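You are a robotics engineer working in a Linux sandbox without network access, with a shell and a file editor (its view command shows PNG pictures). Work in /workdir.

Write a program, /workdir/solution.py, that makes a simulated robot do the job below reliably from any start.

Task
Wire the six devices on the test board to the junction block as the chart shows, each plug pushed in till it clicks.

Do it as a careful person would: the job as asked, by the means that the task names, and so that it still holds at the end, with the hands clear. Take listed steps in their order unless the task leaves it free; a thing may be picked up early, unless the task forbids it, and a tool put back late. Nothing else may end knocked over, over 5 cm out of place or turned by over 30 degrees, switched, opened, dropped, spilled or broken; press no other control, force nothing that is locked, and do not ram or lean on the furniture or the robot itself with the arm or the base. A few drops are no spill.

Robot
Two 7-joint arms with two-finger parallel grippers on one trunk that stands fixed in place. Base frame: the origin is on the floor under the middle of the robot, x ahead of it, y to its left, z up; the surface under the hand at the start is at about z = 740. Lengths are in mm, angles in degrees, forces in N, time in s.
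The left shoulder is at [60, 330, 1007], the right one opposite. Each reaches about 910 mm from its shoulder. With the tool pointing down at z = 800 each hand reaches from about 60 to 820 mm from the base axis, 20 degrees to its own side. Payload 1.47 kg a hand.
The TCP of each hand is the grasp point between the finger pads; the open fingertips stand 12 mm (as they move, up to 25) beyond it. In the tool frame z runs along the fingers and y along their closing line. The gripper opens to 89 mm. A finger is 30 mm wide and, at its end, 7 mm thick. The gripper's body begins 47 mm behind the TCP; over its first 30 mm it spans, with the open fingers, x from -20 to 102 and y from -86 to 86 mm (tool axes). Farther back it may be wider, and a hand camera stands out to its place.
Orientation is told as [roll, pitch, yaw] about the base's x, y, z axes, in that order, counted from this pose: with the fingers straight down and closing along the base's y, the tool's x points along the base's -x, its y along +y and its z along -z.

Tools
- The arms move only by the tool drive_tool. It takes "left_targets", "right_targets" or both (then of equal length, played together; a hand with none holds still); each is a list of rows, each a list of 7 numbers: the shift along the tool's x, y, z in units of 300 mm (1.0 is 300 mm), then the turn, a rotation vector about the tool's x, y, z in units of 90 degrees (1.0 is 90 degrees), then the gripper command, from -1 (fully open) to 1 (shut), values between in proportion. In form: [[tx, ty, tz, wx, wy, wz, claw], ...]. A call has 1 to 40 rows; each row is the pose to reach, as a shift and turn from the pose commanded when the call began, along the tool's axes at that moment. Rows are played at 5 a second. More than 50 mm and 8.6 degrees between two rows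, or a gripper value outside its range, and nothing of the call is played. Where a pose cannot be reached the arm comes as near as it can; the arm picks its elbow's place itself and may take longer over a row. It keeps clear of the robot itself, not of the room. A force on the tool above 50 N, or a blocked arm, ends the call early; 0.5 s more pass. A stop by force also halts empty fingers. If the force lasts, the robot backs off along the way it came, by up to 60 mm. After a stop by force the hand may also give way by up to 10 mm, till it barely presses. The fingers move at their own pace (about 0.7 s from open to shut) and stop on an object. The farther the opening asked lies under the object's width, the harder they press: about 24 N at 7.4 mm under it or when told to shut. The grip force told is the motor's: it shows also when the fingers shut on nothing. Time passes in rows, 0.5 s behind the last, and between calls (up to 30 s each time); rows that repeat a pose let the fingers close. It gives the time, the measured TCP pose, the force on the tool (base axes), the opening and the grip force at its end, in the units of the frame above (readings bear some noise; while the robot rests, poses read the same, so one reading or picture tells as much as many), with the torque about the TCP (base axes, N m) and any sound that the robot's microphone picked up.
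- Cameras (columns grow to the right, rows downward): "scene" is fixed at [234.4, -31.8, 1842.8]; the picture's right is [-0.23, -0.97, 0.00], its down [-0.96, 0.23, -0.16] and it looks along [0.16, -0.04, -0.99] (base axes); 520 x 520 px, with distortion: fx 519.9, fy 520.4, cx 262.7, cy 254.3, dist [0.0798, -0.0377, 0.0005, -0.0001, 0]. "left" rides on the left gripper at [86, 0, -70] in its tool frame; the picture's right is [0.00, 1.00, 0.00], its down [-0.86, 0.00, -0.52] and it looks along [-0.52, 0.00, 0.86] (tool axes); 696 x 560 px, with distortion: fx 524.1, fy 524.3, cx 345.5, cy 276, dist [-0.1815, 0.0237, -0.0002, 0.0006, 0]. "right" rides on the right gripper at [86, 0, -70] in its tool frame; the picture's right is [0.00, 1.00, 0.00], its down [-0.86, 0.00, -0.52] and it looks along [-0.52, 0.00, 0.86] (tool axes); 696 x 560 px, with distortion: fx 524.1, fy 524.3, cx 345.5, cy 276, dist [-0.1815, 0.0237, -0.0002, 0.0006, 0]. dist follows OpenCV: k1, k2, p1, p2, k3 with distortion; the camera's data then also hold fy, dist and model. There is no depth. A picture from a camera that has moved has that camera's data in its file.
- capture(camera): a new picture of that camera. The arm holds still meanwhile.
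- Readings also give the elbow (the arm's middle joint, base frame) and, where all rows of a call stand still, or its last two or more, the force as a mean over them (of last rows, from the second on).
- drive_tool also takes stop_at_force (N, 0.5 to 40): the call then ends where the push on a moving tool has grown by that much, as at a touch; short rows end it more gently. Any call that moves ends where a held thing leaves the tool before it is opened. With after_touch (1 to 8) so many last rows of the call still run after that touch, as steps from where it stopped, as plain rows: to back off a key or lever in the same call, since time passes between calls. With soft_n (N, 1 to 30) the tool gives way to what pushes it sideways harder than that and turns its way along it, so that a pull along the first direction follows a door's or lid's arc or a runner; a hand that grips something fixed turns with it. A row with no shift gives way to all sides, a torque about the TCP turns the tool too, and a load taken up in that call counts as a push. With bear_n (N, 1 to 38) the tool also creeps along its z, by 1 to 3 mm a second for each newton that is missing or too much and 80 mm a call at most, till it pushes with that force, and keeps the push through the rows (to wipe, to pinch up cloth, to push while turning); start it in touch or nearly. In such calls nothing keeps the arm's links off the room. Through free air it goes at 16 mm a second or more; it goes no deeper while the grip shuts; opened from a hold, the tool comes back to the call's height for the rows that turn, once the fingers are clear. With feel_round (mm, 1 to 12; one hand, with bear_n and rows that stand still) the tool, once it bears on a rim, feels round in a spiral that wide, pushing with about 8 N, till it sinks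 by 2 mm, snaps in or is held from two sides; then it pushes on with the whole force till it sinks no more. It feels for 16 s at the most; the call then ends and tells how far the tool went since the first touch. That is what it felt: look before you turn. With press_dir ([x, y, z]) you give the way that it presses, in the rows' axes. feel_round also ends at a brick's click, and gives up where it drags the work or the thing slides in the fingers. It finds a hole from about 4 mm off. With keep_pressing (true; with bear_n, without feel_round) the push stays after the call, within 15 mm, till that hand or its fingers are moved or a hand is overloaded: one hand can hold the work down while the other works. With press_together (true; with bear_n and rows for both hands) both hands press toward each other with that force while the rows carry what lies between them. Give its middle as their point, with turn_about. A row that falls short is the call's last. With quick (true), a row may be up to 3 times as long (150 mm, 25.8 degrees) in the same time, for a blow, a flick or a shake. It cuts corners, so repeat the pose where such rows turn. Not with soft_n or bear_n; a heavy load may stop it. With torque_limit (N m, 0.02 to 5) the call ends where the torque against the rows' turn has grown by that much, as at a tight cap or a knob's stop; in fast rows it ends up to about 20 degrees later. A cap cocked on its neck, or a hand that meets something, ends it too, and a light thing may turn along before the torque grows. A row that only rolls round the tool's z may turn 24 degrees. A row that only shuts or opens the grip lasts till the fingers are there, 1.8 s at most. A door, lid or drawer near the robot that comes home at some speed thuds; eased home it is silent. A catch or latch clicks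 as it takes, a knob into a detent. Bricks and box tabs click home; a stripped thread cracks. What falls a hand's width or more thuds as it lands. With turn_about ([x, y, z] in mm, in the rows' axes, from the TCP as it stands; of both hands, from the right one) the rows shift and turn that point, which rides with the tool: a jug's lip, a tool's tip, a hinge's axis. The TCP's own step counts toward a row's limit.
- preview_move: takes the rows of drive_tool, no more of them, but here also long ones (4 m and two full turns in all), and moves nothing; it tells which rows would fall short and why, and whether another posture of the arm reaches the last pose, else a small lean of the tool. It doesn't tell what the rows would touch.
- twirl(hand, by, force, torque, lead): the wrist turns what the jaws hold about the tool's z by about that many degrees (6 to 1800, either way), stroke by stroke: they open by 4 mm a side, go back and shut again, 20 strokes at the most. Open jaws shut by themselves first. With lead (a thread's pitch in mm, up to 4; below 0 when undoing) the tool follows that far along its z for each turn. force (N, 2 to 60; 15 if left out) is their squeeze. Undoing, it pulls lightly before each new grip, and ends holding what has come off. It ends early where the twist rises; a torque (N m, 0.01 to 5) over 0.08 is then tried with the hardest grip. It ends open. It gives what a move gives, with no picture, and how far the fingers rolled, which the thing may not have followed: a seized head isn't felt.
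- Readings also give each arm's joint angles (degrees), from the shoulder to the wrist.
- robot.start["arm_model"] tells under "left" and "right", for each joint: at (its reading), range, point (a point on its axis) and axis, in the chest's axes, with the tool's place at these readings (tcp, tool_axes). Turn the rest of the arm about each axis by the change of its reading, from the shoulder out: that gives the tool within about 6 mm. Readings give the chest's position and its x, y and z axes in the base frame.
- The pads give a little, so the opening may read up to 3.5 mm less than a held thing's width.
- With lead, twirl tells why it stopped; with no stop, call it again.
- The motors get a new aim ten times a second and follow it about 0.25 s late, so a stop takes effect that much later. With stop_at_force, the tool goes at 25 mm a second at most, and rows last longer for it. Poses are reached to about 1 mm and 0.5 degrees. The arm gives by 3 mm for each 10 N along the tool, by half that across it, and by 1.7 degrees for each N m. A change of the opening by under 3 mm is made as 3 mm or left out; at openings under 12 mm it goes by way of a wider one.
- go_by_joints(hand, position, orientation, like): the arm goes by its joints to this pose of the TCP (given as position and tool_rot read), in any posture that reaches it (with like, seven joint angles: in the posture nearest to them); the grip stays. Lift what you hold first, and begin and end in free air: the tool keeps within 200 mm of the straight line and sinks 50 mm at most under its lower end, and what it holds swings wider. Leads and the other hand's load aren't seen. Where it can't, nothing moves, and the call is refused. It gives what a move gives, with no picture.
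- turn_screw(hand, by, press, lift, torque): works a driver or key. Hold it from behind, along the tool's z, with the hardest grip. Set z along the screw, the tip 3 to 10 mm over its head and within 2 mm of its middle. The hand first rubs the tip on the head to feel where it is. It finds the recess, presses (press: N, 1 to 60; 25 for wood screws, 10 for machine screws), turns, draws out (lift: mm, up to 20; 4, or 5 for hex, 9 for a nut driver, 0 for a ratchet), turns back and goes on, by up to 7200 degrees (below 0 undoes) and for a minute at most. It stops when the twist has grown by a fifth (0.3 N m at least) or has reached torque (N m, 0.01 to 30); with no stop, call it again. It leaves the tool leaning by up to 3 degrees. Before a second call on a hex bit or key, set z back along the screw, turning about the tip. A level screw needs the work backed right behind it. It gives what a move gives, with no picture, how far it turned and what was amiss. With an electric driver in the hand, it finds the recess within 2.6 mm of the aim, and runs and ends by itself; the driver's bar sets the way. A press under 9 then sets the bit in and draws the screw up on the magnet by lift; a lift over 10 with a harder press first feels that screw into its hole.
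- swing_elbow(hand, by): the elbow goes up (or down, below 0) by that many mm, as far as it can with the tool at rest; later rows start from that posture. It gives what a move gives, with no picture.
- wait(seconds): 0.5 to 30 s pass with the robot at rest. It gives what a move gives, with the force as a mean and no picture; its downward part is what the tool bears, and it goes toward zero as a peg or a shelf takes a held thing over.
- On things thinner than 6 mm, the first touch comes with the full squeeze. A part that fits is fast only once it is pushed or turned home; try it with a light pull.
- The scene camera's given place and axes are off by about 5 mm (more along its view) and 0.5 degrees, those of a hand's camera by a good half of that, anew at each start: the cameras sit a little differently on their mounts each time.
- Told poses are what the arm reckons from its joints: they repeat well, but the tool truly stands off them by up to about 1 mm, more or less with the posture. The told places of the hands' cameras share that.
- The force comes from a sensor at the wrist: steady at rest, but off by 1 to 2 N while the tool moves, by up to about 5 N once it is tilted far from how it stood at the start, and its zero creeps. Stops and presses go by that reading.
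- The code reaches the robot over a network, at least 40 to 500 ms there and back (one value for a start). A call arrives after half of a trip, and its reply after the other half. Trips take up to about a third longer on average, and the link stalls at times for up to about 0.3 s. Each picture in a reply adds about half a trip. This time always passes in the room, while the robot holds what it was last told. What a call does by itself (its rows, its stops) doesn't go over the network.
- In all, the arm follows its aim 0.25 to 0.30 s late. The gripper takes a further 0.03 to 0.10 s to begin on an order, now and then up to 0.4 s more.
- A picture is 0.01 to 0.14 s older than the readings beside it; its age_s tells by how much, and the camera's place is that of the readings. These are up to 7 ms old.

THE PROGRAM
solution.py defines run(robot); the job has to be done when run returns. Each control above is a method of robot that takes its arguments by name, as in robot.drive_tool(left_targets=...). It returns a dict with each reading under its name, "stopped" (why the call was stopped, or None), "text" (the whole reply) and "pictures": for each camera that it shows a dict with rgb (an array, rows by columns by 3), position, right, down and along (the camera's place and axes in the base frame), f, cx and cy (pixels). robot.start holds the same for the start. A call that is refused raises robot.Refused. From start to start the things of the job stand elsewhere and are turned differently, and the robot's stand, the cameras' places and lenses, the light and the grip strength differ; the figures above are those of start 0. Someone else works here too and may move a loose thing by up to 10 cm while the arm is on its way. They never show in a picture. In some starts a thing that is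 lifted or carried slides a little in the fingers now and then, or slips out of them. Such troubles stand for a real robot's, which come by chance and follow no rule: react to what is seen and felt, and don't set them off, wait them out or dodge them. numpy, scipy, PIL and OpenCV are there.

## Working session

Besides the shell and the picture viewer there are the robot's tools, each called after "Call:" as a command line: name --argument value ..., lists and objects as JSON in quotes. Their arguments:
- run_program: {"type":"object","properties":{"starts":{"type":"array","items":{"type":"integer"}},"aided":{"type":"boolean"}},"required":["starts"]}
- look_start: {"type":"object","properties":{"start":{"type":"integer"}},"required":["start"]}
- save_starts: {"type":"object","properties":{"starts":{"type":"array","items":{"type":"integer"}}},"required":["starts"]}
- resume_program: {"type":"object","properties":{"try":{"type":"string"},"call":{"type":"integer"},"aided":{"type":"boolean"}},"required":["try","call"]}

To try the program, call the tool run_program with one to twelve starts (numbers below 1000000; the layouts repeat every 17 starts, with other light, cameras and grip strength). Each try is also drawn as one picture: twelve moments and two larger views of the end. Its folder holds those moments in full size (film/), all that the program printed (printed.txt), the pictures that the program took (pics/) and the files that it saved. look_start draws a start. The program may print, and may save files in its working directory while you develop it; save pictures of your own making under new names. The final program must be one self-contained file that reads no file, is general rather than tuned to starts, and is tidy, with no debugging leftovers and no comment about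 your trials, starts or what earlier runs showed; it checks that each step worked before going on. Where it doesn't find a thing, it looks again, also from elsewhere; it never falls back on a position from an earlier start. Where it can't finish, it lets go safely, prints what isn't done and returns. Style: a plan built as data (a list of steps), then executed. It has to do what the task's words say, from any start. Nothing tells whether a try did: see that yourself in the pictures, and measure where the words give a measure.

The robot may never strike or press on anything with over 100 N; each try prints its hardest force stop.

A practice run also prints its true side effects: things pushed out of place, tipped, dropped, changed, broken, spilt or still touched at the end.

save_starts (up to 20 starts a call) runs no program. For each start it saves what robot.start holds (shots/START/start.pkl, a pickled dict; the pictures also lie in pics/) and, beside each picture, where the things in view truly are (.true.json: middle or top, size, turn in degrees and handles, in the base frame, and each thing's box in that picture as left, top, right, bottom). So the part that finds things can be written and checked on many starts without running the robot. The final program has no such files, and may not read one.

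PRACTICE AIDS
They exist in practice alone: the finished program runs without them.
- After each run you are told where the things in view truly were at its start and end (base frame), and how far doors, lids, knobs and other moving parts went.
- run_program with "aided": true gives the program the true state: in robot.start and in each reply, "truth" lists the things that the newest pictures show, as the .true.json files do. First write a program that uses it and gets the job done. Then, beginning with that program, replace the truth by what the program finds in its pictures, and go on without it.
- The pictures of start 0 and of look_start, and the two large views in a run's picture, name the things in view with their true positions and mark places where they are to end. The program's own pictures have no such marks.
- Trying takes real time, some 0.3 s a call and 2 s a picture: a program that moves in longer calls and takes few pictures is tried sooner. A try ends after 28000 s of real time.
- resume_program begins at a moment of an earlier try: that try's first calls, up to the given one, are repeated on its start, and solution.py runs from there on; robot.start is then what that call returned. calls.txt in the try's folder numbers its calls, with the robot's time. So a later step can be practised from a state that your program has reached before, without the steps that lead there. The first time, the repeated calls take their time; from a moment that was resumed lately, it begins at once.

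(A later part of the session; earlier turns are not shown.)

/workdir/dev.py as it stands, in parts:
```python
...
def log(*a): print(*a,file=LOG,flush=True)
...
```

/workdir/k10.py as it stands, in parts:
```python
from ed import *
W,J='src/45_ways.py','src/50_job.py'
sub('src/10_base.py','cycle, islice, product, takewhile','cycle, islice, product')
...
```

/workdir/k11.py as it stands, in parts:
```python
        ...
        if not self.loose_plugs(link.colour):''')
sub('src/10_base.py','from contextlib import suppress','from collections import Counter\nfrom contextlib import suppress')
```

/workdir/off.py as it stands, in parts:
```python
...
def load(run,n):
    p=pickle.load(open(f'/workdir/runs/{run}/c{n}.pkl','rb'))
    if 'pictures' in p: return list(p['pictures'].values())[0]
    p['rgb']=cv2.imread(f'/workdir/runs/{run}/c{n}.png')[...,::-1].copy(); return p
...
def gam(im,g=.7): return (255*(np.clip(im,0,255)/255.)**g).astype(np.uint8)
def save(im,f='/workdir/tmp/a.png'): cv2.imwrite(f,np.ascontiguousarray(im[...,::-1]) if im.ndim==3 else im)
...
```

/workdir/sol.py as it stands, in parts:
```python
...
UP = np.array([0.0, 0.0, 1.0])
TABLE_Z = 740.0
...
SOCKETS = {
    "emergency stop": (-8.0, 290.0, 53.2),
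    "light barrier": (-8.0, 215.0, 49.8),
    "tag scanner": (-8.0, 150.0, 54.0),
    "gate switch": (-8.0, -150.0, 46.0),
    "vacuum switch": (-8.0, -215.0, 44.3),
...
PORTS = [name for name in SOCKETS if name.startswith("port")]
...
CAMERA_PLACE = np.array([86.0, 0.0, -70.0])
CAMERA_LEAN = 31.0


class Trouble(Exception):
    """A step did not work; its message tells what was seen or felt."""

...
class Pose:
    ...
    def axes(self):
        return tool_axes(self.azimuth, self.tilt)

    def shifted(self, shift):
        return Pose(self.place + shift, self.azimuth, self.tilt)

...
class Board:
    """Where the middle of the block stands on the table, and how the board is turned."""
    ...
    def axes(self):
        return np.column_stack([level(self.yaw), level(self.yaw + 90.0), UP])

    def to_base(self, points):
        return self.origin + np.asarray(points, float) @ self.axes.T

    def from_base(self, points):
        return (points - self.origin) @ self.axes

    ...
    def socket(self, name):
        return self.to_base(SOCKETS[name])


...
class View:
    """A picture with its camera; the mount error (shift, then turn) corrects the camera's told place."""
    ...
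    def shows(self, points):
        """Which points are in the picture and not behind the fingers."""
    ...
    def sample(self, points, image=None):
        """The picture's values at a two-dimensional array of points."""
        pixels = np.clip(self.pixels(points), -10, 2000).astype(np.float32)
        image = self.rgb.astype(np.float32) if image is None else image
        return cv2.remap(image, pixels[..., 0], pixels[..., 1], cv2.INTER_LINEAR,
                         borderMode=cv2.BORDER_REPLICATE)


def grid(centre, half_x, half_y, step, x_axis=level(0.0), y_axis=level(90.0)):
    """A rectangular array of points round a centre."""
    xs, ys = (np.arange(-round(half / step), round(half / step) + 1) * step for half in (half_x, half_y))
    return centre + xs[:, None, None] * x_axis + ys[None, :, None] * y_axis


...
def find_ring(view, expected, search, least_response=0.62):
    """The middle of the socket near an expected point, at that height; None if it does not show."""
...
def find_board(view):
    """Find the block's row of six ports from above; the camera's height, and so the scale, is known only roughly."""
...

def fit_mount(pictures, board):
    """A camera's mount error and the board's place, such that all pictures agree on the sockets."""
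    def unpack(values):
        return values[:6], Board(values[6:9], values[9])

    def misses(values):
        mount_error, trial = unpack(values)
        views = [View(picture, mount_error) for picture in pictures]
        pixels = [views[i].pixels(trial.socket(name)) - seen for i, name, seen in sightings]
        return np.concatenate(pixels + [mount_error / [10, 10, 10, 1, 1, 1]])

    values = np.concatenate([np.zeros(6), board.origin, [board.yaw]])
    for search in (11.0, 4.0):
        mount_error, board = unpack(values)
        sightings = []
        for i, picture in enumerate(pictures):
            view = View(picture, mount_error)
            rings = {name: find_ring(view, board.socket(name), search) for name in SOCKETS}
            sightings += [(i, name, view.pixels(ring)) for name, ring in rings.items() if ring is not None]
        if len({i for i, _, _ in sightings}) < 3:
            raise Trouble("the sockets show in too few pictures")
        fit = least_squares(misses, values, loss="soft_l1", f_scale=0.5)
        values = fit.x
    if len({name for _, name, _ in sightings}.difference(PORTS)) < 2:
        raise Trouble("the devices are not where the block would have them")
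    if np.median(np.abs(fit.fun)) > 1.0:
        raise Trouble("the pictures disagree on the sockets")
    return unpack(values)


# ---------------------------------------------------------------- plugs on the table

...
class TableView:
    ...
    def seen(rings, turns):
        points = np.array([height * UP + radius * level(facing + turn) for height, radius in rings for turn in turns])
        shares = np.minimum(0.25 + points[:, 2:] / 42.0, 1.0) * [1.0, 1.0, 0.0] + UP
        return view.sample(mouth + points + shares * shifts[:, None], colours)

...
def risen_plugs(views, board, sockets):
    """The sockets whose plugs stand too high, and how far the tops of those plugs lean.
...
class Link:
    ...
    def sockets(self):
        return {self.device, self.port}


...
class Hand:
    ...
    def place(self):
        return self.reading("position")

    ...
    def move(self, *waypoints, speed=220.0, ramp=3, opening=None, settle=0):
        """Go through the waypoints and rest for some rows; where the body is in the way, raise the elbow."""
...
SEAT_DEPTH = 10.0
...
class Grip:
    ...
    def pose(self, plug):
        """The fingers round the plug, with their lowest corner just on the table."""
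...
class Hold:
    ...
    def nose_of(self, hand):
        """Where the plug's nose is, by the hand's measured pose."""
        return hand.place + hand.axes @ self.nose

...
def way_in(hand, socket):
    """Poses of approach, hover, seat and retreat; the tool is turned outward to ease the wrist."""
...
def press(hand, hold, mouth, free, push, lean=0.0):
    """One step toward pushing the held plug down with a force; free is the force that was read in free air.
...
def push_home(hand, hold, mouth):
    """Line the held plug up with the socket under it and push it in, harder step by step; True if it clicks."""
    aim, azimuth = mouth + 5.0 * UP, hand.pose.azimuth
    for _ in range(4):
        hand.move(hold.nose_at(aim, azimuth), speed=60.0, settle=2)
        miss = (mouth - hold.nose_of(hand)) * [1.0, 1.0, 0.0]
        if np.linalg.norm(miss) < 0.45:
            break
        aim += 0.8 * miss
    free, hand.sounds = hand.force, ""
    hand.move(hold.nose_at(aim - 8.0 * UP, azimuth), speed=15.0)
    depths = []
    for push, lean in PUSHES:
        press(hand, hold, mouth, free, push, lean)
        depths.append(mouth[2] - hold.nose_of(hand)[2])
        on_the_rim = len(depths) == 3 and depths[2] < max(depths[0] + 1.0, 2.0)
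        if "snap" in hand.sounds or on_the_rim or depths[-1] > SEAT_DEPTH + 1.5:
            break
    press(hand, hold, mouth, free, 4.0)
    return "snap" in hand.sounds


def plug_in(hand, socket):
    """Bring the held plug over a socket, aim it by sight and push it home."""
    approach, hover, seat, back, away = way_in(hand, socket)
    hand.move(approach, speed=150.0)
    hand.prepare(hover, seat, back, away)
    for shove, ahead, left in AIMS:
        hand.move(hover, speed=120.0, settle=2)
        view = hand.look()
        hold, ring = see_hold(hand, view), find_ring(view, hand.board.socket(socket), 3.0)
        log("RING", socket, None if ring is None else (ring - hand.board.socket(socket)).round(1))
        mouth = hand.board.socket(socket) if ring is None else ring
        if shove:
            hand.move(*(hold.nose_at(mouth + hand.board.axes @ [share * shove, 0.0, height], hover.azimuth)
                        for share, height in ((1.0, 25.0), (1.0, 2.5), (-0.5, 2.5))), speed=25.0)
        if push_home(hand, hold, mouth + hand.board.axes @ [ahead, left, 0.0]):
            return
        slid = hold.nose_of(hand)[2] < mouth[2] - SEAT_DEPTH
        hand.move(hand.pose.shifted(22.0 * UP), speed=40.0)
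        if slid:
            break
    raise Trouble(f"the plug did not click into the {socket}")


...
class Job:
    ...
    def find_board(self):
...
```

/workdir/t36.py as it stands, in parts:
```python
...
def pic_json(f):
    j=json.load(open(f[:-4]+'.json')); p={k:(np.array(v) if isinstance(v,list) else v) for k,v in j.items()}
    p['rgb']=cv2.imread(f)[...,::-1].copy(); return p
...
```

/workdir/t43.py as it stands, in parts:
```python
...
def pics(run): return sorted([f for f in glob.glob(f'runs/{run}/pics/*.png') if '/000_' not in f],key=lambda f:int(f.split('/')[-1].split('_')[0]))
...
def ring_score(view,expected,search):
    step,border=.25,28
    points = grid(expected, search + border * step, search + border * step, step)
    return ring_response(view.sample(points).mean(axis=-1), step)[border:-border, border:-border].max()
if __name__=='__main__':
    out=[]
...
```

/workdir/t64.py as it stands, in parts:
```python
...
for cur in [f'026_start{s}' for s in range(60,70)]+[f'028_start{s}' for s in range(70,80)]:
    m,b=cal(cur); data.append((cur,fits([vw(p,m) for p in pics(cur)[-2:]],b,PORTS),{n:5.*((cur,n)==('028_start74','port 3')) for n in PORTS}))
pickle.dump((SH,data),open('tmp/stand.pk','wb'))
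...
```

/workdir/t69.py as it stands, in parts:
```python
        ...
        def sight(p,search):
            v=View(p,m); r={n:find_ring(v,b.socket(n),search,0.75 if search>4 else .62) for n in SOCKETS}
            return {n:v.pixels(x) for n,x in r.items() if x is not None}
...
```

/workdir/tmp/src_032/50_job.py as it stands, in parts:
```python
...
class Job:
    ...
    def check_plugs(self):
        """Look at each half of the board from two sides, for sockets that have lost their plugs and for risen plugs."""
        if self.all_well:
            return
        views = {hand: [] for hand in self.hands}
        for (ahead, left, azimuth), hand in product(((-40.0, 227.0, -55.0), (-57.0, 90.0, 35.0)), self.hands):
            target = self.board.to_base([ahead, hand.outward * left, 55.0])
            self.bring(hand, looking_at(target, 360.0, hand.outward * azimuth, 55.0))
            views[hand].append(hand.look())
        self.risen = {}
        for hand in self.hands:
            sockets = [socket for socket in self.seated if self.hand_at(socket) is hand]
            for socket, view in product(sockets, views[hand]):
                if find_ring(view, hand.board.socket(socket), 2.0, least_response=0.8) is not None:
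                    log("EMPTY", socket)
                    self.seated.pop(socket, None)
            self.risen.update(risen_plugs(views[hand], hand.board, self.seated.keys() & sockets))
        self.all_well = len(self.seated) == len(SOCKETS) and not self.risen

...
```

```bash
cd /workdir; export OMP_NUM_THREADS=1
python3 - <<'E'
p='src/10_base.py'; s=open(p).read()
i=s.index('def fit_mount'); 
s=s[:i]+'''def fit_mount(pictures, board):
    """A camera's mount error and the board's place, such that all pictures agree on the sockets.

    Each picture is granted a small error of its own, so that the arm's errors are not put down to the mount.
    """
    def unpack(values):
        errors = values[4:10] * MOUNT_SPREAD + values[10:].reshape(-1, 6) * POSE_SPREAD
        return Board(values[:3], values[3]), [View(picture, error) for picture, error in zip(pictures, errors)]

    def misses(values):
        trial, views = unpack(values)
        pixels = [(views[i].pixels(trial.socket(name)) - seen) / 0.15 for i, name, seen in sightings]
        return np.concatenate([*pixels, values[4:], [(trial.origin[2] - TABLE_Z) / 0.7]])

    values = np.concatenate([board.origin, [board.yaw], np.zeros(6 + 6 * len(pictures))])
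    for search in (11.0, 4.0):
        (board, views), sightings = unpack(values), []
        for i, view in enumerate(views):
            rings = {name: find_ring(view, board.socket(name), search) for name in SOCKETS}
            sightings += [(i, name, view.pixels(ring)) for name, ring in rings.items() if ring is not None]
        if len({i for i, _, _ in sightings}) < 3:
            raise Trouble("the sockets show in too few pictures")
        fit = least_squares(misses, values, loss="soft_l1", f_scale=2.0, max_nfev=40)
        values = fit.x
    log("FIT", len(sightings), round(float(np.mean(np.abs(fit.fun))), 2), round(float(np.abs(values[10:]).max()), 1))
    if len({name for _, name, _ in sightings}.difference(PORTS)) < 2:
        raise Trouble("the devices are not where the block would have them")
    if np.mean(np.abs(fit.fun)) > 2.0:
        raise Trouble("the pictures disagree on the sockets")
    return values[4:10] * MOUNT_SPREAD, unpack(values)[0]
'''
s=s.replace('''CAMERA_LEAN = 31.0
''','''CAMERA_LEAN = 31.0
# How far a camera's mount, and its told pose in a single picture, are likely to be off (shift, then turn).
MOUNT_SPREAD = np.array([2.0, 2.0, 4.0, 0.25, 0.25, 0.25])
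POSE_SPREAD = np.array([0.4, 0.4, 0.4, 0.08, 0.08, 0.08])
''',1)
open(p,'w').write(s)

p='src/45_ways.py'; s=open(p).read()
def rep(a,b):
    global s
    assert s.count(a)==1,a
    s=s.replace(a,b)
rep('''    """Line the held plug up with the socket under it and push it in, harder step by step; True if it clicks."""''',
    '''    """Line the held plug up with the socket under it and push, harder step by step; tell the depths it came to."""''')
rep('''or depths[-1] > SEAT_DEPTH + 1.5:''','''or depths[-1] > max(SEAT_DEPTH + 1.5, depths[0] + 8.0):''')
rep('''    press(hand, hold, mouth, free, 4.0)
    return "snap" in hand.sounds
''','''    press(hand, hold, mouth, free, 4.0)
    return depths
''')
rep('''    """Bring the held plug over a socket, aim it by sight and push it home."""
    approach, hover, seat, back, away = way_in(hand, socket)
''','''    """Bring the held plug over a socket, aim it by sight and push it in till it clicks.

    Where the nose meets the rim lower than expected, the socket lies that much farther along the line of sight.
    """
    (approach, hover, seat, back, away), drop = way_in(hand, socket), 0.0
''')
rep('''        mouth = hand.board.socket(socket) if ring is None else ring
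''','''        seen = hand.board.socket(socket) if ring is None else ring
        mouth = seen + drop * (seen - view.place) / (view.place[2] - seen[2])
''')
rep('''        if push_home(hand, hold, mouth + hand.board.axes @ [ahead, left, 0.0]):
            return
        slid = hold.nose_of(hand)[2] < mouth[2] - SEAT_DEPTH
        hand.move(hand.pose.shifted(22.0 * UP), speed=40.0)
        if slid:
            break
''','''        depths = push_home(hand, hold, mouth + hand.board.axes @ [ahead, left, 0.0])
        if "snap" in hand.sounds:
            return
        slid = hold.nose_of(hand)[2] < seen[2] - SEAT_DEPTH - min(drop, 2.0)
        hand.move(hand.pose.shifted(22.0 * UP), speed=40.0)
        if slid:
            break
        if np.ptp(depths) < 1.0 and -2.0 < drop + depths[0] < 4.0:
            drop += depths[0]
            log("DROP", round(drop, 1))
''')
open(p,'w').write(s)
E
./mk.sh final; awk 'length>120' solution.py; grep -n "push_home" src/*.py | cut -c1-100
cat > t75.py <<'E'
from t43 import *
import sol,sys
from multiprocessing import Pool
def one(run):
    L=[]; sol.log=lambda *a: L.append(a[1:])
    ps=[pic_json(f) for f in pics(run)[:12]]; k=0
    while (b:=find_board(View(ps[k]))) is None: k+=1
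    out={}
    try:
        for side,sl in (('right',slice(k+1,k+5)),('left',slice(k+5,k+9))):
            m,b=fit_mount(ps[sl],b); out[side]=(m,b.origin,b.yaw)
    except Trouble as e: print(run,e)
    return run,out,L
runs=[f'023_start{s}' for s in range(50,60)]+[f'026_start{s}' for s in range(60,70)]+[f'028_start{s}' for s in range(70,80)]+[f'032_start{s}' for s in range(93,103)]
with Pool(3) as p: R=p.map(one,runs)
pickle.dump({r:o for r,o,_ in R},open('tmp/newcal.pk','wb'))
a=np.array([l for _,_,L in R for l in L]); print(np.percentile(a,[0,5,50,95,100],axis=0).T)
for r,o,L in R:
    if min(l[0] for l in L)<20 or max(l[1] for l in L)>.7: print(r,L,[(m.round(1).tolist(),b.round(1).tolist()) for m,b,_ in o.values()])
E
time python3 t75.py
```

```text
src/45_ways.py:235:def push_home(hand, hold, mouth):
src/45_ways.py:275:        depths = push_home(hand, hold, mouth + hand.board.axes @ [ahead, left, 0.
[[19.   20.95 21.   22.05 23.  ]
 [ 0.21  0.25  0.34  0.49  1.06]
 [ 0.3   0.4   0.7   1.4  35.8 ]]
023_start56 [(19, 0.41, 0.6), (21, 0.35, 0.6)] [([2.3, 2.0, 7.8, 0.4, -0.2, 0.0], [569.4, -100.2, 740.1]), ([-2.7, -0.3, 1.9, -0.1, -0.1, 0.3], [569.4, -99.5, 740.1])]
023_start57 [(21, 0.25, 0.4), (23, 1.06, 35.8)] [([0.7, 0.3, -12.6, -0.2, -0.1, -0.1], [519.3, -0.9, 739.8]), ([-0.0, 1.1, 1.5, -0.1, -0.0, 0.2], [518.4, -0.8, 739.7])]
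real	0m56.600s
user	1m43.003s
sys	0m1.439s
```

```bash
cd /workdir; export OMP_NUM_THREADS=1; cat > t76.py <<'E'
from t43 import *
import sol,ast,re
from multiprocessing import Pool
C=pickle.load(open('tmp/newcal.pk','rb'))
def cp(run,n):
    p=pickle.load(open(f'{run}c{n}.pkl','rb')); p['rgb']=cv2.imread(f'{run}c{n}.png')[...,::-1]; return p
def one(job):
    kind,s=job; rows=[]; L=[]; sol.log=lambda *a: L.append(a) if a[0]=='STAND' else None
    if kind=='032':
        run=f'032_start{s}'; P=pics(run)[-4:]
        for side,(m,o,y) in C[run].items():
            b=Board(o,y); vs=[View(pic_json(f),m) for f in P if side in f]; names=[n for n in SOCKETS if (SOCKETS[n][1]>0)==(side=='left')]
            for n in names: rows.append((s,n,(s,n)==(93,'gate switch'),[[round(float(ring_score(v,b.socket(n),r)),2) for v in vs] for r in (2,6)]))
            risen_plugs(vs,b,[n for n in names if (s,n)!=(93,'gate switch')])
    else:
        run=f'runs/031_start{s}/'; caps=[l.split() for l in open(run+'log.txt') if ' capture ' in l]
        b=find_board(View(cp(run,[c for c in caps if c[1].startswith('find_board')][-1][0])))
        ck=[c for c in caps if c[1].startswith('check_plugs')][:4]
        seated=[ast.literal_eval(re.search(r'\[.*?\]',l).group()) for l in open(run+'printed.txt') if l.startswith('seated')][0]
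        for side in ('right','left'):
            m,b=fit_mount([cp(run,c[0]) for c in caps if c[1].startswith('calibrate') and c[3]==side][-4:],b)
            vs=[View(cp(run,c[0]),m) for c in ck if c[3]==side]; names=[n for n in SOCKETS if (SOCKETS[n][1]>0)==(side=='left')]
            for n in names: rows.append((s,n,n not in seated,[[round(float(ring_score(v,b.socket(n),r)),2) for v in vs] for r in (2,6)]))
            risen_plugs(vs,b,[n for n in names if n in seated])
    return rows,[(s,*x) for l in L for x in l[1]]
with Pool(3) as p: R=p.map(one,[('032',s) for s in range(93,103)]+[('031',s) for s in (86,87,88,89,90,92)])
rows=[r for x,_ in R for r in x]; st=[r for _,x in R for r in x]
print('occupied',sorted([(max(r[3][1]),r[0],r[1]) for r in rows if not r[2]],reverse=True)[:6])
print('empty',sorted([(max(r[3][1]),r[0],r[1],r[3]) for r in rows if r[2]])[:6])
print('032 stand',sorted([(r[4],r[3],r[0],r[1],r[2]) for r in st if r[0]>=93],reverse=True)[:6])
print('031 stand',[(r[4],r[3]) for r in sorted(st,key=lambda r:-r[4]) if r[0]<93][:20])
print('032 low fit',sorted([(r[3],r[0],r[1]) for r in st if r[0]>=93])[:6])
E
time python3 t76.py
```

```text
occupied [(0.77, 92, 'port 5'), (0.75, 89, 'port 5'), (0.74, 92, 'port 2'), (0.74, 87, 'port 5'), (0.73, 90, 'port 5'), (0.72, 89, 'port 2')]
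empty [(0.95, 89, 'port 3', [[0.89, 0.95], [0.89, 0.95]]), (0.95, 93, 'gate switch', [[0.32, 0.29], [0.74, 0.95]]), (0.96, 88, 'port 2', [[0.95, 0.96], [0.95, 0.96]]), (0.96, 90, 'port 3', [[0.89, 0.96], [0.89, 0.96]]), (0.96, 92, 'gate switch', [[0.96, 0.96], [0.96, 0.96]]), (0.96, 92, 'port 6', [[0.93, 0.96], [0.93, 0.96]])]
032 stand [(0.09, 0.59, 93, 'port 6', [2.2, 0.0, 8.5]), (0.03, 0.54, 99, 'port 1', [-5.2, -3.0, 9.0]), (0.01, 0.64, 99, 'port 2', [-1.5, -1.5, 2.0]), (0.01, 0.5, 99, 'light barrier', [-3.8, -1.5, 2.5]), (0.0, 0.51, 93, 'port 4', [4.5, -0.8, 8.0]), (-0.0, 0.5, 95, 'port 5', [5.2, -4.5, -4.0])]
031 stand [(0.22, 0.7), (0.22, 0.8), (0.21, 0.69), (0.2, 0.75), (0.19, 0.68), (0.18, 0.67), (0.17, 0.55), (0.17, 0.72), (0.17, 0.61), (0.16, 0.59), (0.16, 0.52), (0.16, 0.55), (0.14, 0.67), (0.14, 0.62), (0.12, 0.74), (0.12, 0.67), (0.08, 0.68), (-0.08, 0.61), (-0.1, 0.59), (-0.12, 0.65)]
032 low fit [(0.35, 93, 'vacuum switch'), (0.38, 99, 'tag scanner'), (0.4, 99, 'emergency stop'), (0.44, 93, 'signal lamp'), (0.47, 102, 'tag scanner'), (0.48, 95, 'tag scanner')]
real	0m18.053s
user	0m28.507s
sys	0m4.423s
```

```bash
cd /workdir; export OMP_NUM_THREADS=1; sed -i 's/find_ring(view, hand.board.socket(socket), 2.0, least_response=0.8)/find_ring(view, hand.board.socket(socket), 6.0, least_response=0.86)/' src/50_job.py; ./mk.sh final; grep -c "0.86" solution.py; rm -rf tmp/src_033a; cp -r src tmp/src_033a; cat src/20_plugs.py
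```

```text
1


# ---------------------------------------------------------------- plugs on the table

CABLE_THICKNESS = 5.0
PLUG_RADIUS = 7.5
PLUG_HALF_LENGTH = 25.0
# A plug from its boot to its nose: distance from its middle, and radius there.
PLUG_OUTLINE = np.array([(-26.0, 3.2), (-18.0, 4.5), (-15.5, 7.5), (16.0, 7.5), (16.1, 4.5), (25.0, 4.5)])
# The rims round it: distance from its middle, radius, the angle in view, and the sides that may be the lighter one
# (1 toward the nose, -1 toward the boot).
PLUG_RIMS = np.array([(-26.0, 3.2, 70.0, -1.0, -1.0), (-15.3, 7.5, 60.0, -1.0, -1.0), (-15.3, 7.5, 40.0, -1.0, -1.0),
                      (2.1, 7.4, 25.0, 1.0, 1.0), (15.6, 7.5, 35.0, -1.0, 1.0), (25.0, 4.5, 30.0, 0.0, 1.0)])
PLUG_Z = TABLE_Z + PLUG_RADIUS


@dataclass(eq=False)
class Plug:
    """A plug lying on the table; its nose points toward the azimuth."""
    middle: np.ndarray
    azimuth: float
    colour: str
    score: float = 0.0

    def overlaps(self, other):
        return np.linalg.norm(self.middle - other.middle) < 12.0

    def gap_to(self, other):
        """How differently two plugs lie; two degrees count as a mm."""
        return np.linalg.norm(self.middle - other.middle) + abs(wrap(self.azimuth - other.azimuth)) / 2


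@dataclass(frozen=True)
class Part:
    """A part to take a plug by: how far along the plug the fingers come down, its width, and their opening."""
    along: float
    width: float
    opening: float


BODY, NOSE, BOOT = Part(-3.7, 15.0, 28.0), Part(33.0, 9.0, 18.0), Part(-33.0, 6.0, 16.0)
CABLE = Part(0.0, CABLE_THICKNESS, 24.0)


def plug_zones(along, across):
    """Which points of a plug's plane lie on its dark nose, on its metal ring and on its coloured body."""
    return [(along > start) & (along < end) & (np.abs(across) < half)
            for start, end, half in ((17.5, 24.0, 3.2), (4.0, 14.5, 4.6), (-13.0, 0.0, 4.6))]


class TableView:
    """What a view shows of the blue table: how far each pixel is covered, how light it is and whether yellow."""

    def __init__(self, view):
        self.view = view
        rgb = cv2.GaussianBlur(view.rgb.astype(np.float32), (0, 0), 0.9)
        light = rgb.mean(axis=-1) + 1.0
        blue = (rgb[..., 2] - rgb[..., 0]) / (3.0 * light)
        counts, edges = np.histogram(blue, np.arange(-0.05, 0.25, 0.004))
        counts = ndimage.gaussian_filter1d(counts / blue.size, 1.5)
        peaks = np.flatnonzero((counts == ndimage.maximum_filter1d(counts, 11)) & (counts > 0.012))
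        mat_blue = edges[peaks[-1]] + 0.002 if len(peaks) else 1.0
        lack = mat_blue - 0.012 - blue
        full_lack = np.maximum(0.8 * ndimage.maximum_filter(lack, 5) - 0.04, 0.06)
        self.cover = np.clip(lack / full_lack, 0.0, 1.0).astype(np.float32)
        self.light = np.log(light).astype(np.float32)
        self.yellow = np.float32(rgb[..., 2] < 0.35 * (rgb[..., 0] + rgb[..., 1]))

    def covered(self, points):
        return self.view.sample(points, self.cover)

    def beyond_outline(self, along, across, middle, azimuth):
        """How far points of the plug's plane lie outside its outline as the camera sees it."""
        sight = middle - self.view.place
        lean_along, lean_across = (sight @ level(azimuth + turn) / sight[2] for turn in (0.0, 90.0))
        across = np.abs(across) / np.hypot(1.0, lean_across)
        beyond = np.inf
        for share in (-0.9, -0.5, 0.0, 0.5, 0.9):
            place = along - share * lean_along * np.interp(along, *PLUG_OUTLINE.T)
            side = across - np.interp(place, *PLUG_OUTLINE.T) * np.sqrt(1.0 - share ** 2)
            shoulder = np.minimum(place - 16.0, across - 4.5)
            beyond = np.minimum(beyond, np.max([side, place - PLUG_HALF_LENGTH,
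                                                np.where(place > 16.0, shoulder, side)], axis=0))
        return beyond

    def fit_plug(self, middle, azimuth):
        """The plug that best explains the picture near a guess; None if it is no plug."""
        along, across = grid(np.zeros(3), 30, 14, 0.7).transpose(2, 0, 1)[:2]
        beyond = self.beyond_outline(along, across, middle, azimuth)
        edge = -np.tanh(beyond / 0.8) * (np.abs(beyond) < 3.0) * (along > -24.0)

        nose, ring, body = plug_zones(along, across)
        contrast = 0.15 * np.abs(edge).sum() * (ring / ring.sum() - nose / nose.sum())

        def laid(values):
            return grid(middle + [values[0], values[1], 0.0], 30, 14, 0.7,
                        level(azimuth + 3.0 * values[2]), level(azimuth + 3.0 * values[2] + 90.0))

        def misfit(values):
            points = laid(values)
            return -np.sum(edge * self.covered(points) + contrast * self.view.sample(points + 4.0 * UP, self.light))

        best = minimize(misfit, np.zeros(3), method="Nelder-Mead",
                        options={"initial_simplex": 1.5 * np.eye(4, 3), "xatol": 0.1, "fatol": 1.0, "maxfev": 120}).x
        points = laid(best)
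        if not self.view.shows(points[beyond < 1.0]).all():
            return None
        cover, light = self.covered(points), self.view.sample(points + 4.0 * UP, self.light)
        inside, round_it = beyond < -1.5, (beyond > 1.5) & (beyond < 4.0) & (along > -24.0)
        score = cover[inside].mean() - cover[round_it].mean()
        yellow = self.view.sample(points + 4.0 * UP, self.yellow)
        colour = "yellow" if yellow[body].mean() > 0.5 else "grey"
        dark, middling = np.median(light[nose]), np.median(light[body])
        shiny_ring = (np.percentile(light[ring], 80) > dark + 0.6 and yellow[ring].mean() < 0.5
                      and (colour == "yellow" or np.percentile(light[ring], 90) > middling + 0.28))
        if score > 0.3 and cover[inside].mean() > 0.88 and middling > dark + 0.25 and shiny_ring:
            return Plug(middle + [best[0], best[1], 0.0], wrap(azimuth + 3.0 * best[2]), colour, score)
        return None

    def plugs(self, board, centre, half_x, half_y):
        """The plugs in a rectangle of the table, off the board."""
        step = 1.5
        points = grid(np.append(centre[:2], PLUG_Z), half_x + 30, half_y + 30, step)
        cover, light = self.covered(points), self.view.sample(points + 4.0 * UP, self.light)
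        offsets, azimuths, scores = grid(np.zeros(3), 33, 33, step), np.arange(-180.0, 180.0, 10.0), []
        for azimuth in azimuths:
            along, across = offsets @ level(azimuth), np.abs(offsets @ level(azimuth + 90.0))
            beyond = np.maximum(across - np.interp(along, *PLUG_OUTLINE.T), along - PLUG_HALF_LENGTH)
            inside, round_it = (beyond < -1.0) & (along > -24.0), (beyond > 2.0) & (beyond < 5.0) & (along > -24.0)
            nose, ring, _ = plug_zones(along, across)
            shape, contrast = inside / inside.sum() - round_it / round_it.sum(), ring / ring.sum() - nose / nose.sum()
            scores.append(cv2.filter2D(cover, -1, shape) + 0.4 * np.minimum(cv2.filter2D(light, -1, contrast), 0.8))
        score = np.max(scores, axis=0) * (self.view.shows(points) & ~board.spans(points, 5.0))
        turn = np.argmax(scores, axis=0)
        found = []
        for i, j in np.argwhere((score == ndimage.maximum_filter(score, 7)) & (score > 0.55)):
            plug = self.fit_plug(points[i, j], azimuths[turn[i, j]])
            if plug is not None and not board.spans(plug.middle, 5.0):
                found.append(plug)
        return distinct(found)


def distinct(plugs):
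    """Of sightings of one plug, keep the best."""
    kept = []
    for plug in sorted(plugs, key=lambda plug: -plug.score):
        if not any(plug.overlaps(other) for other in kept):
            kept.append(plug)
    return kept


def identify(expected, seen, others):
    """The seen plug that is the expected one, rather than one of the others, which may have been nudged."""
    unknown = 60.0
    costs = [[(plug.gap_to(expected) + abs(wrap(plug.azimuth - expected.azimuth)) / 2) / 3,
              *(plug.gap_to(other) for other in others), *[unknown] * len(seen)] for plug in seen]
    pairs = zip(*linear_sum_assignment(np.reshape(costs, (len(seen), 1 + len(others) + len(seen)))))
    return next((seen[row] for row, column in pairs if column == 0), None)
```

```bash
cd /workdir; export OMP_NUM_THREADS=1; cat > t77.py <<'E'
from t43 import *
C=pickle.load(open('tmp/newcal.pk','rb'))
def first_survey(run):
    out=[]
    for f in pics(run)[9:18]:
        side=f[:-4].split('_')[-1]; m,o,y=C[run][side]; v=View(pic_json(f),m)
        if abs(np.degrees(np.arccos(-v.axes[2,2]))-11)<2 and v.place[2]>1150: out.append(v)
    return out[:4],Board(o,y)
def mosaic(vs,b,step=1.):
    pts=grid(b.to_base([-190,0,3.]),140,640,step)[::-1,::-1]; im=np.zeros(pts.shape,np.float32); best=np.full(pts.shape[:2],1e9)
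    for v in vs:
        d=np.where(v.shows(pts),np.abs(pts[...,1]-v.place[1]),1e9); k=d<best; im[k]=v.sample(pts)[k]; best=np.minimum(best,d)
    return gam(im.astype(np.uint8))
if __name__=='__main__':
    ims=[]
    for run in ('028_start72','028_start74','032_start99','032_start102'):
        im=mosaic(*first_survey(run)).copy(); cv2.putText(im,run,(5,25),0,.8,(255,255,0),2); ims.append(im)
    save(np.vstack(ims))
E
python3 t77.py
```

```text
(no output)
```

View /workdir/tmp/a.png

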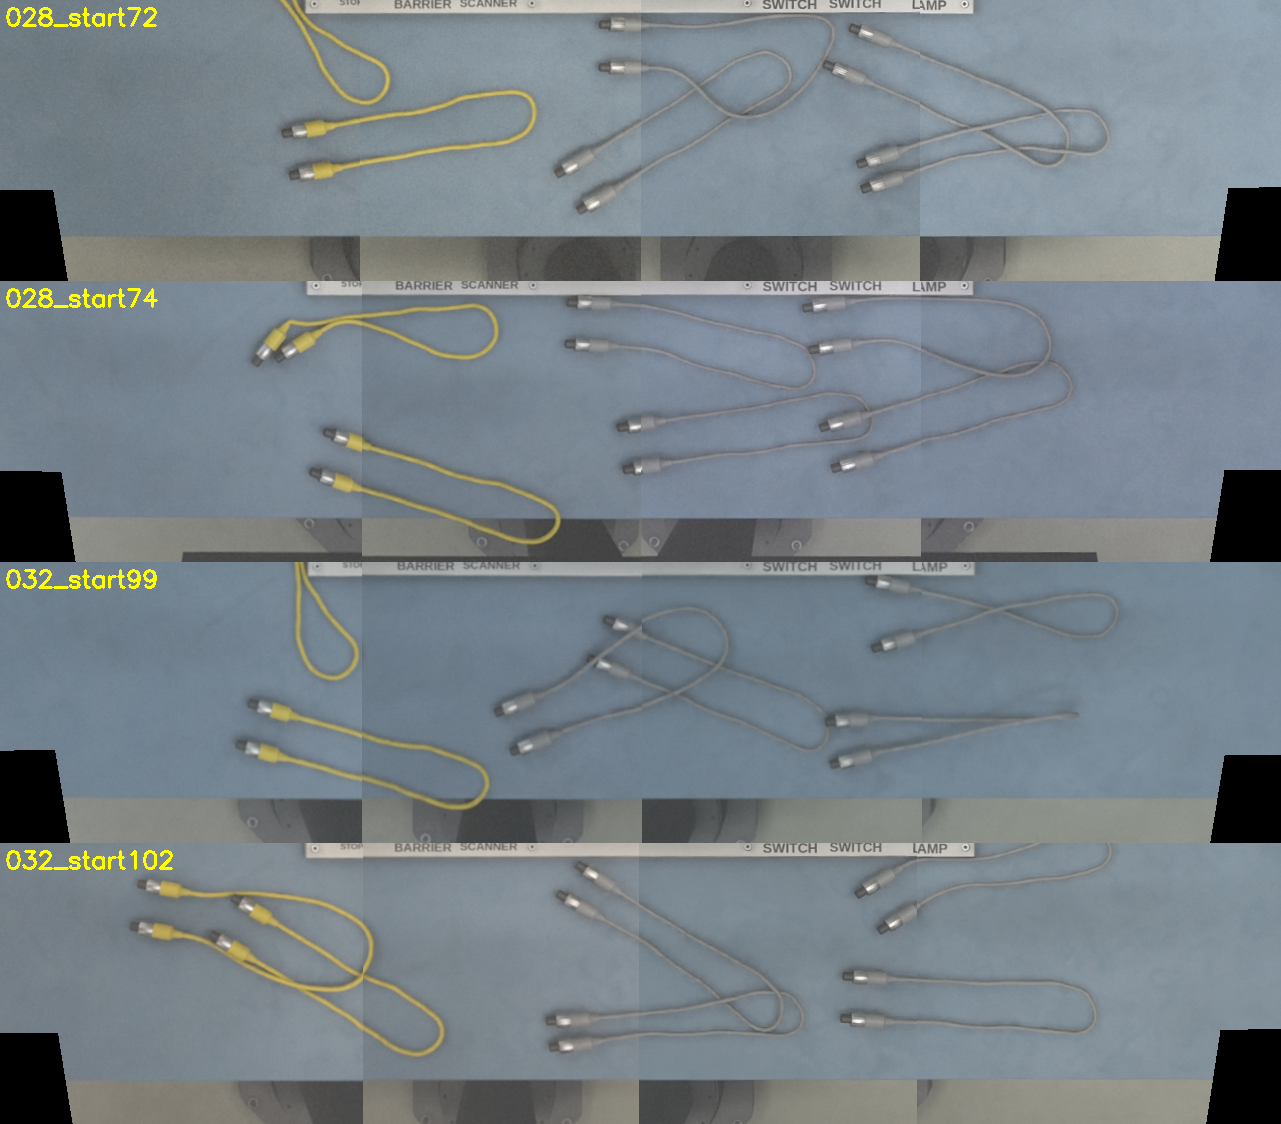

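```bash
cd /workdir; export OMP_NUM_THREADS=1; cat > t78.py <<'E'
from t77 import *
def zoom(run,i,ahead,left):
    vs,b=first_survey(run); v=min(vs,key=lambda v:abs(b.from_base(v.place)[1]-left))
    g=v.sample(grid(b.to_base([ahead,left,3.]),45,75,.25)[::-1,::-1]).mean(-1); lo,hi=np.percentile(g,[.5,99.5]); return np.uint8(np.clip((g-lo)/(hi-lo),0,1)*255)
def cp(n):
    im=cv2.imread(f'runs/031_start89/c{n}.png')[...,::-1]; return cv2.resize(gam(im),(601,484),interpolation=cv2.INTER_AREA)
a=np.hstack([zoom('028_start72',0,-190,-400),zoom('028_start74',0,-135,-380)]); a=np.dstack([a]*3)
save(np.vstack([a,np.hstack([cp(53),cp(81)])]))
E
python3 t78.py
```

```text
(no output)
```

View /workdir/tmp/a.png

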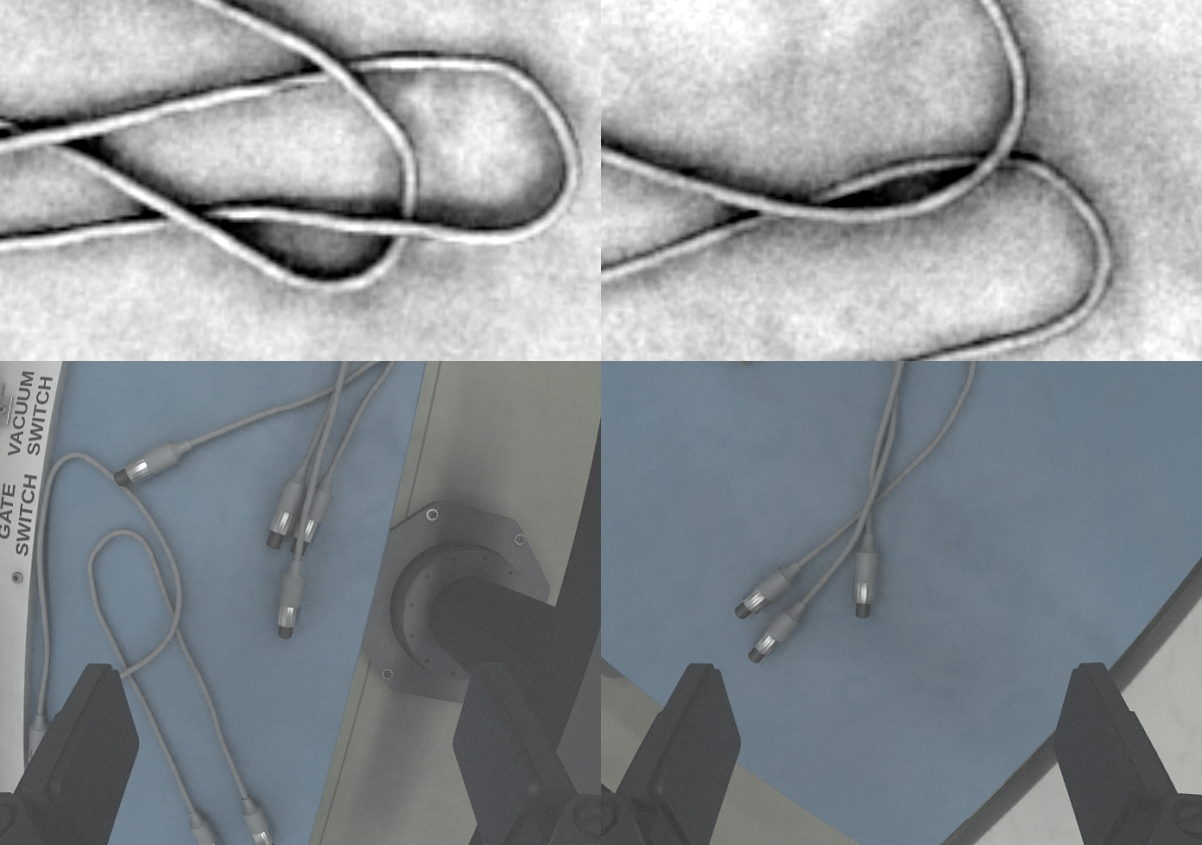

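```bash
cd /workdir && awk 'length>120' solution.py | wc -l && wc -l solution.py && python -c "import ast;ast.parse(open('solution.py').read())" && grep -n "log(" solution.py | head; cp solution.py tmp/final_033.py; ls tmp/*.py | tail -5
```

```text
0
1675 solution.py
200:    slope_x, slope_y = np.gradient(ndimage.gaussian_filter(np.log(grey + 10.0), 0.4 / step), step)
335:        self.light = np.log(light).astype(np.float32)
434:    colours = np.log(cv2.GaussianBlur(view.rgb.astype(np.float32), (0, 0), 0.6) + 10.0)
982:    light = np.log(cv2.GaussianBlur(view.rgb.astype(np.float32).mean(axis=-1), (0, 0), 0.8) + 10.0)
tmp/final_023.py
tmp/final_026.py
tmp/final_028.py
tmp/final_032.py
tmp/final_033.py
```

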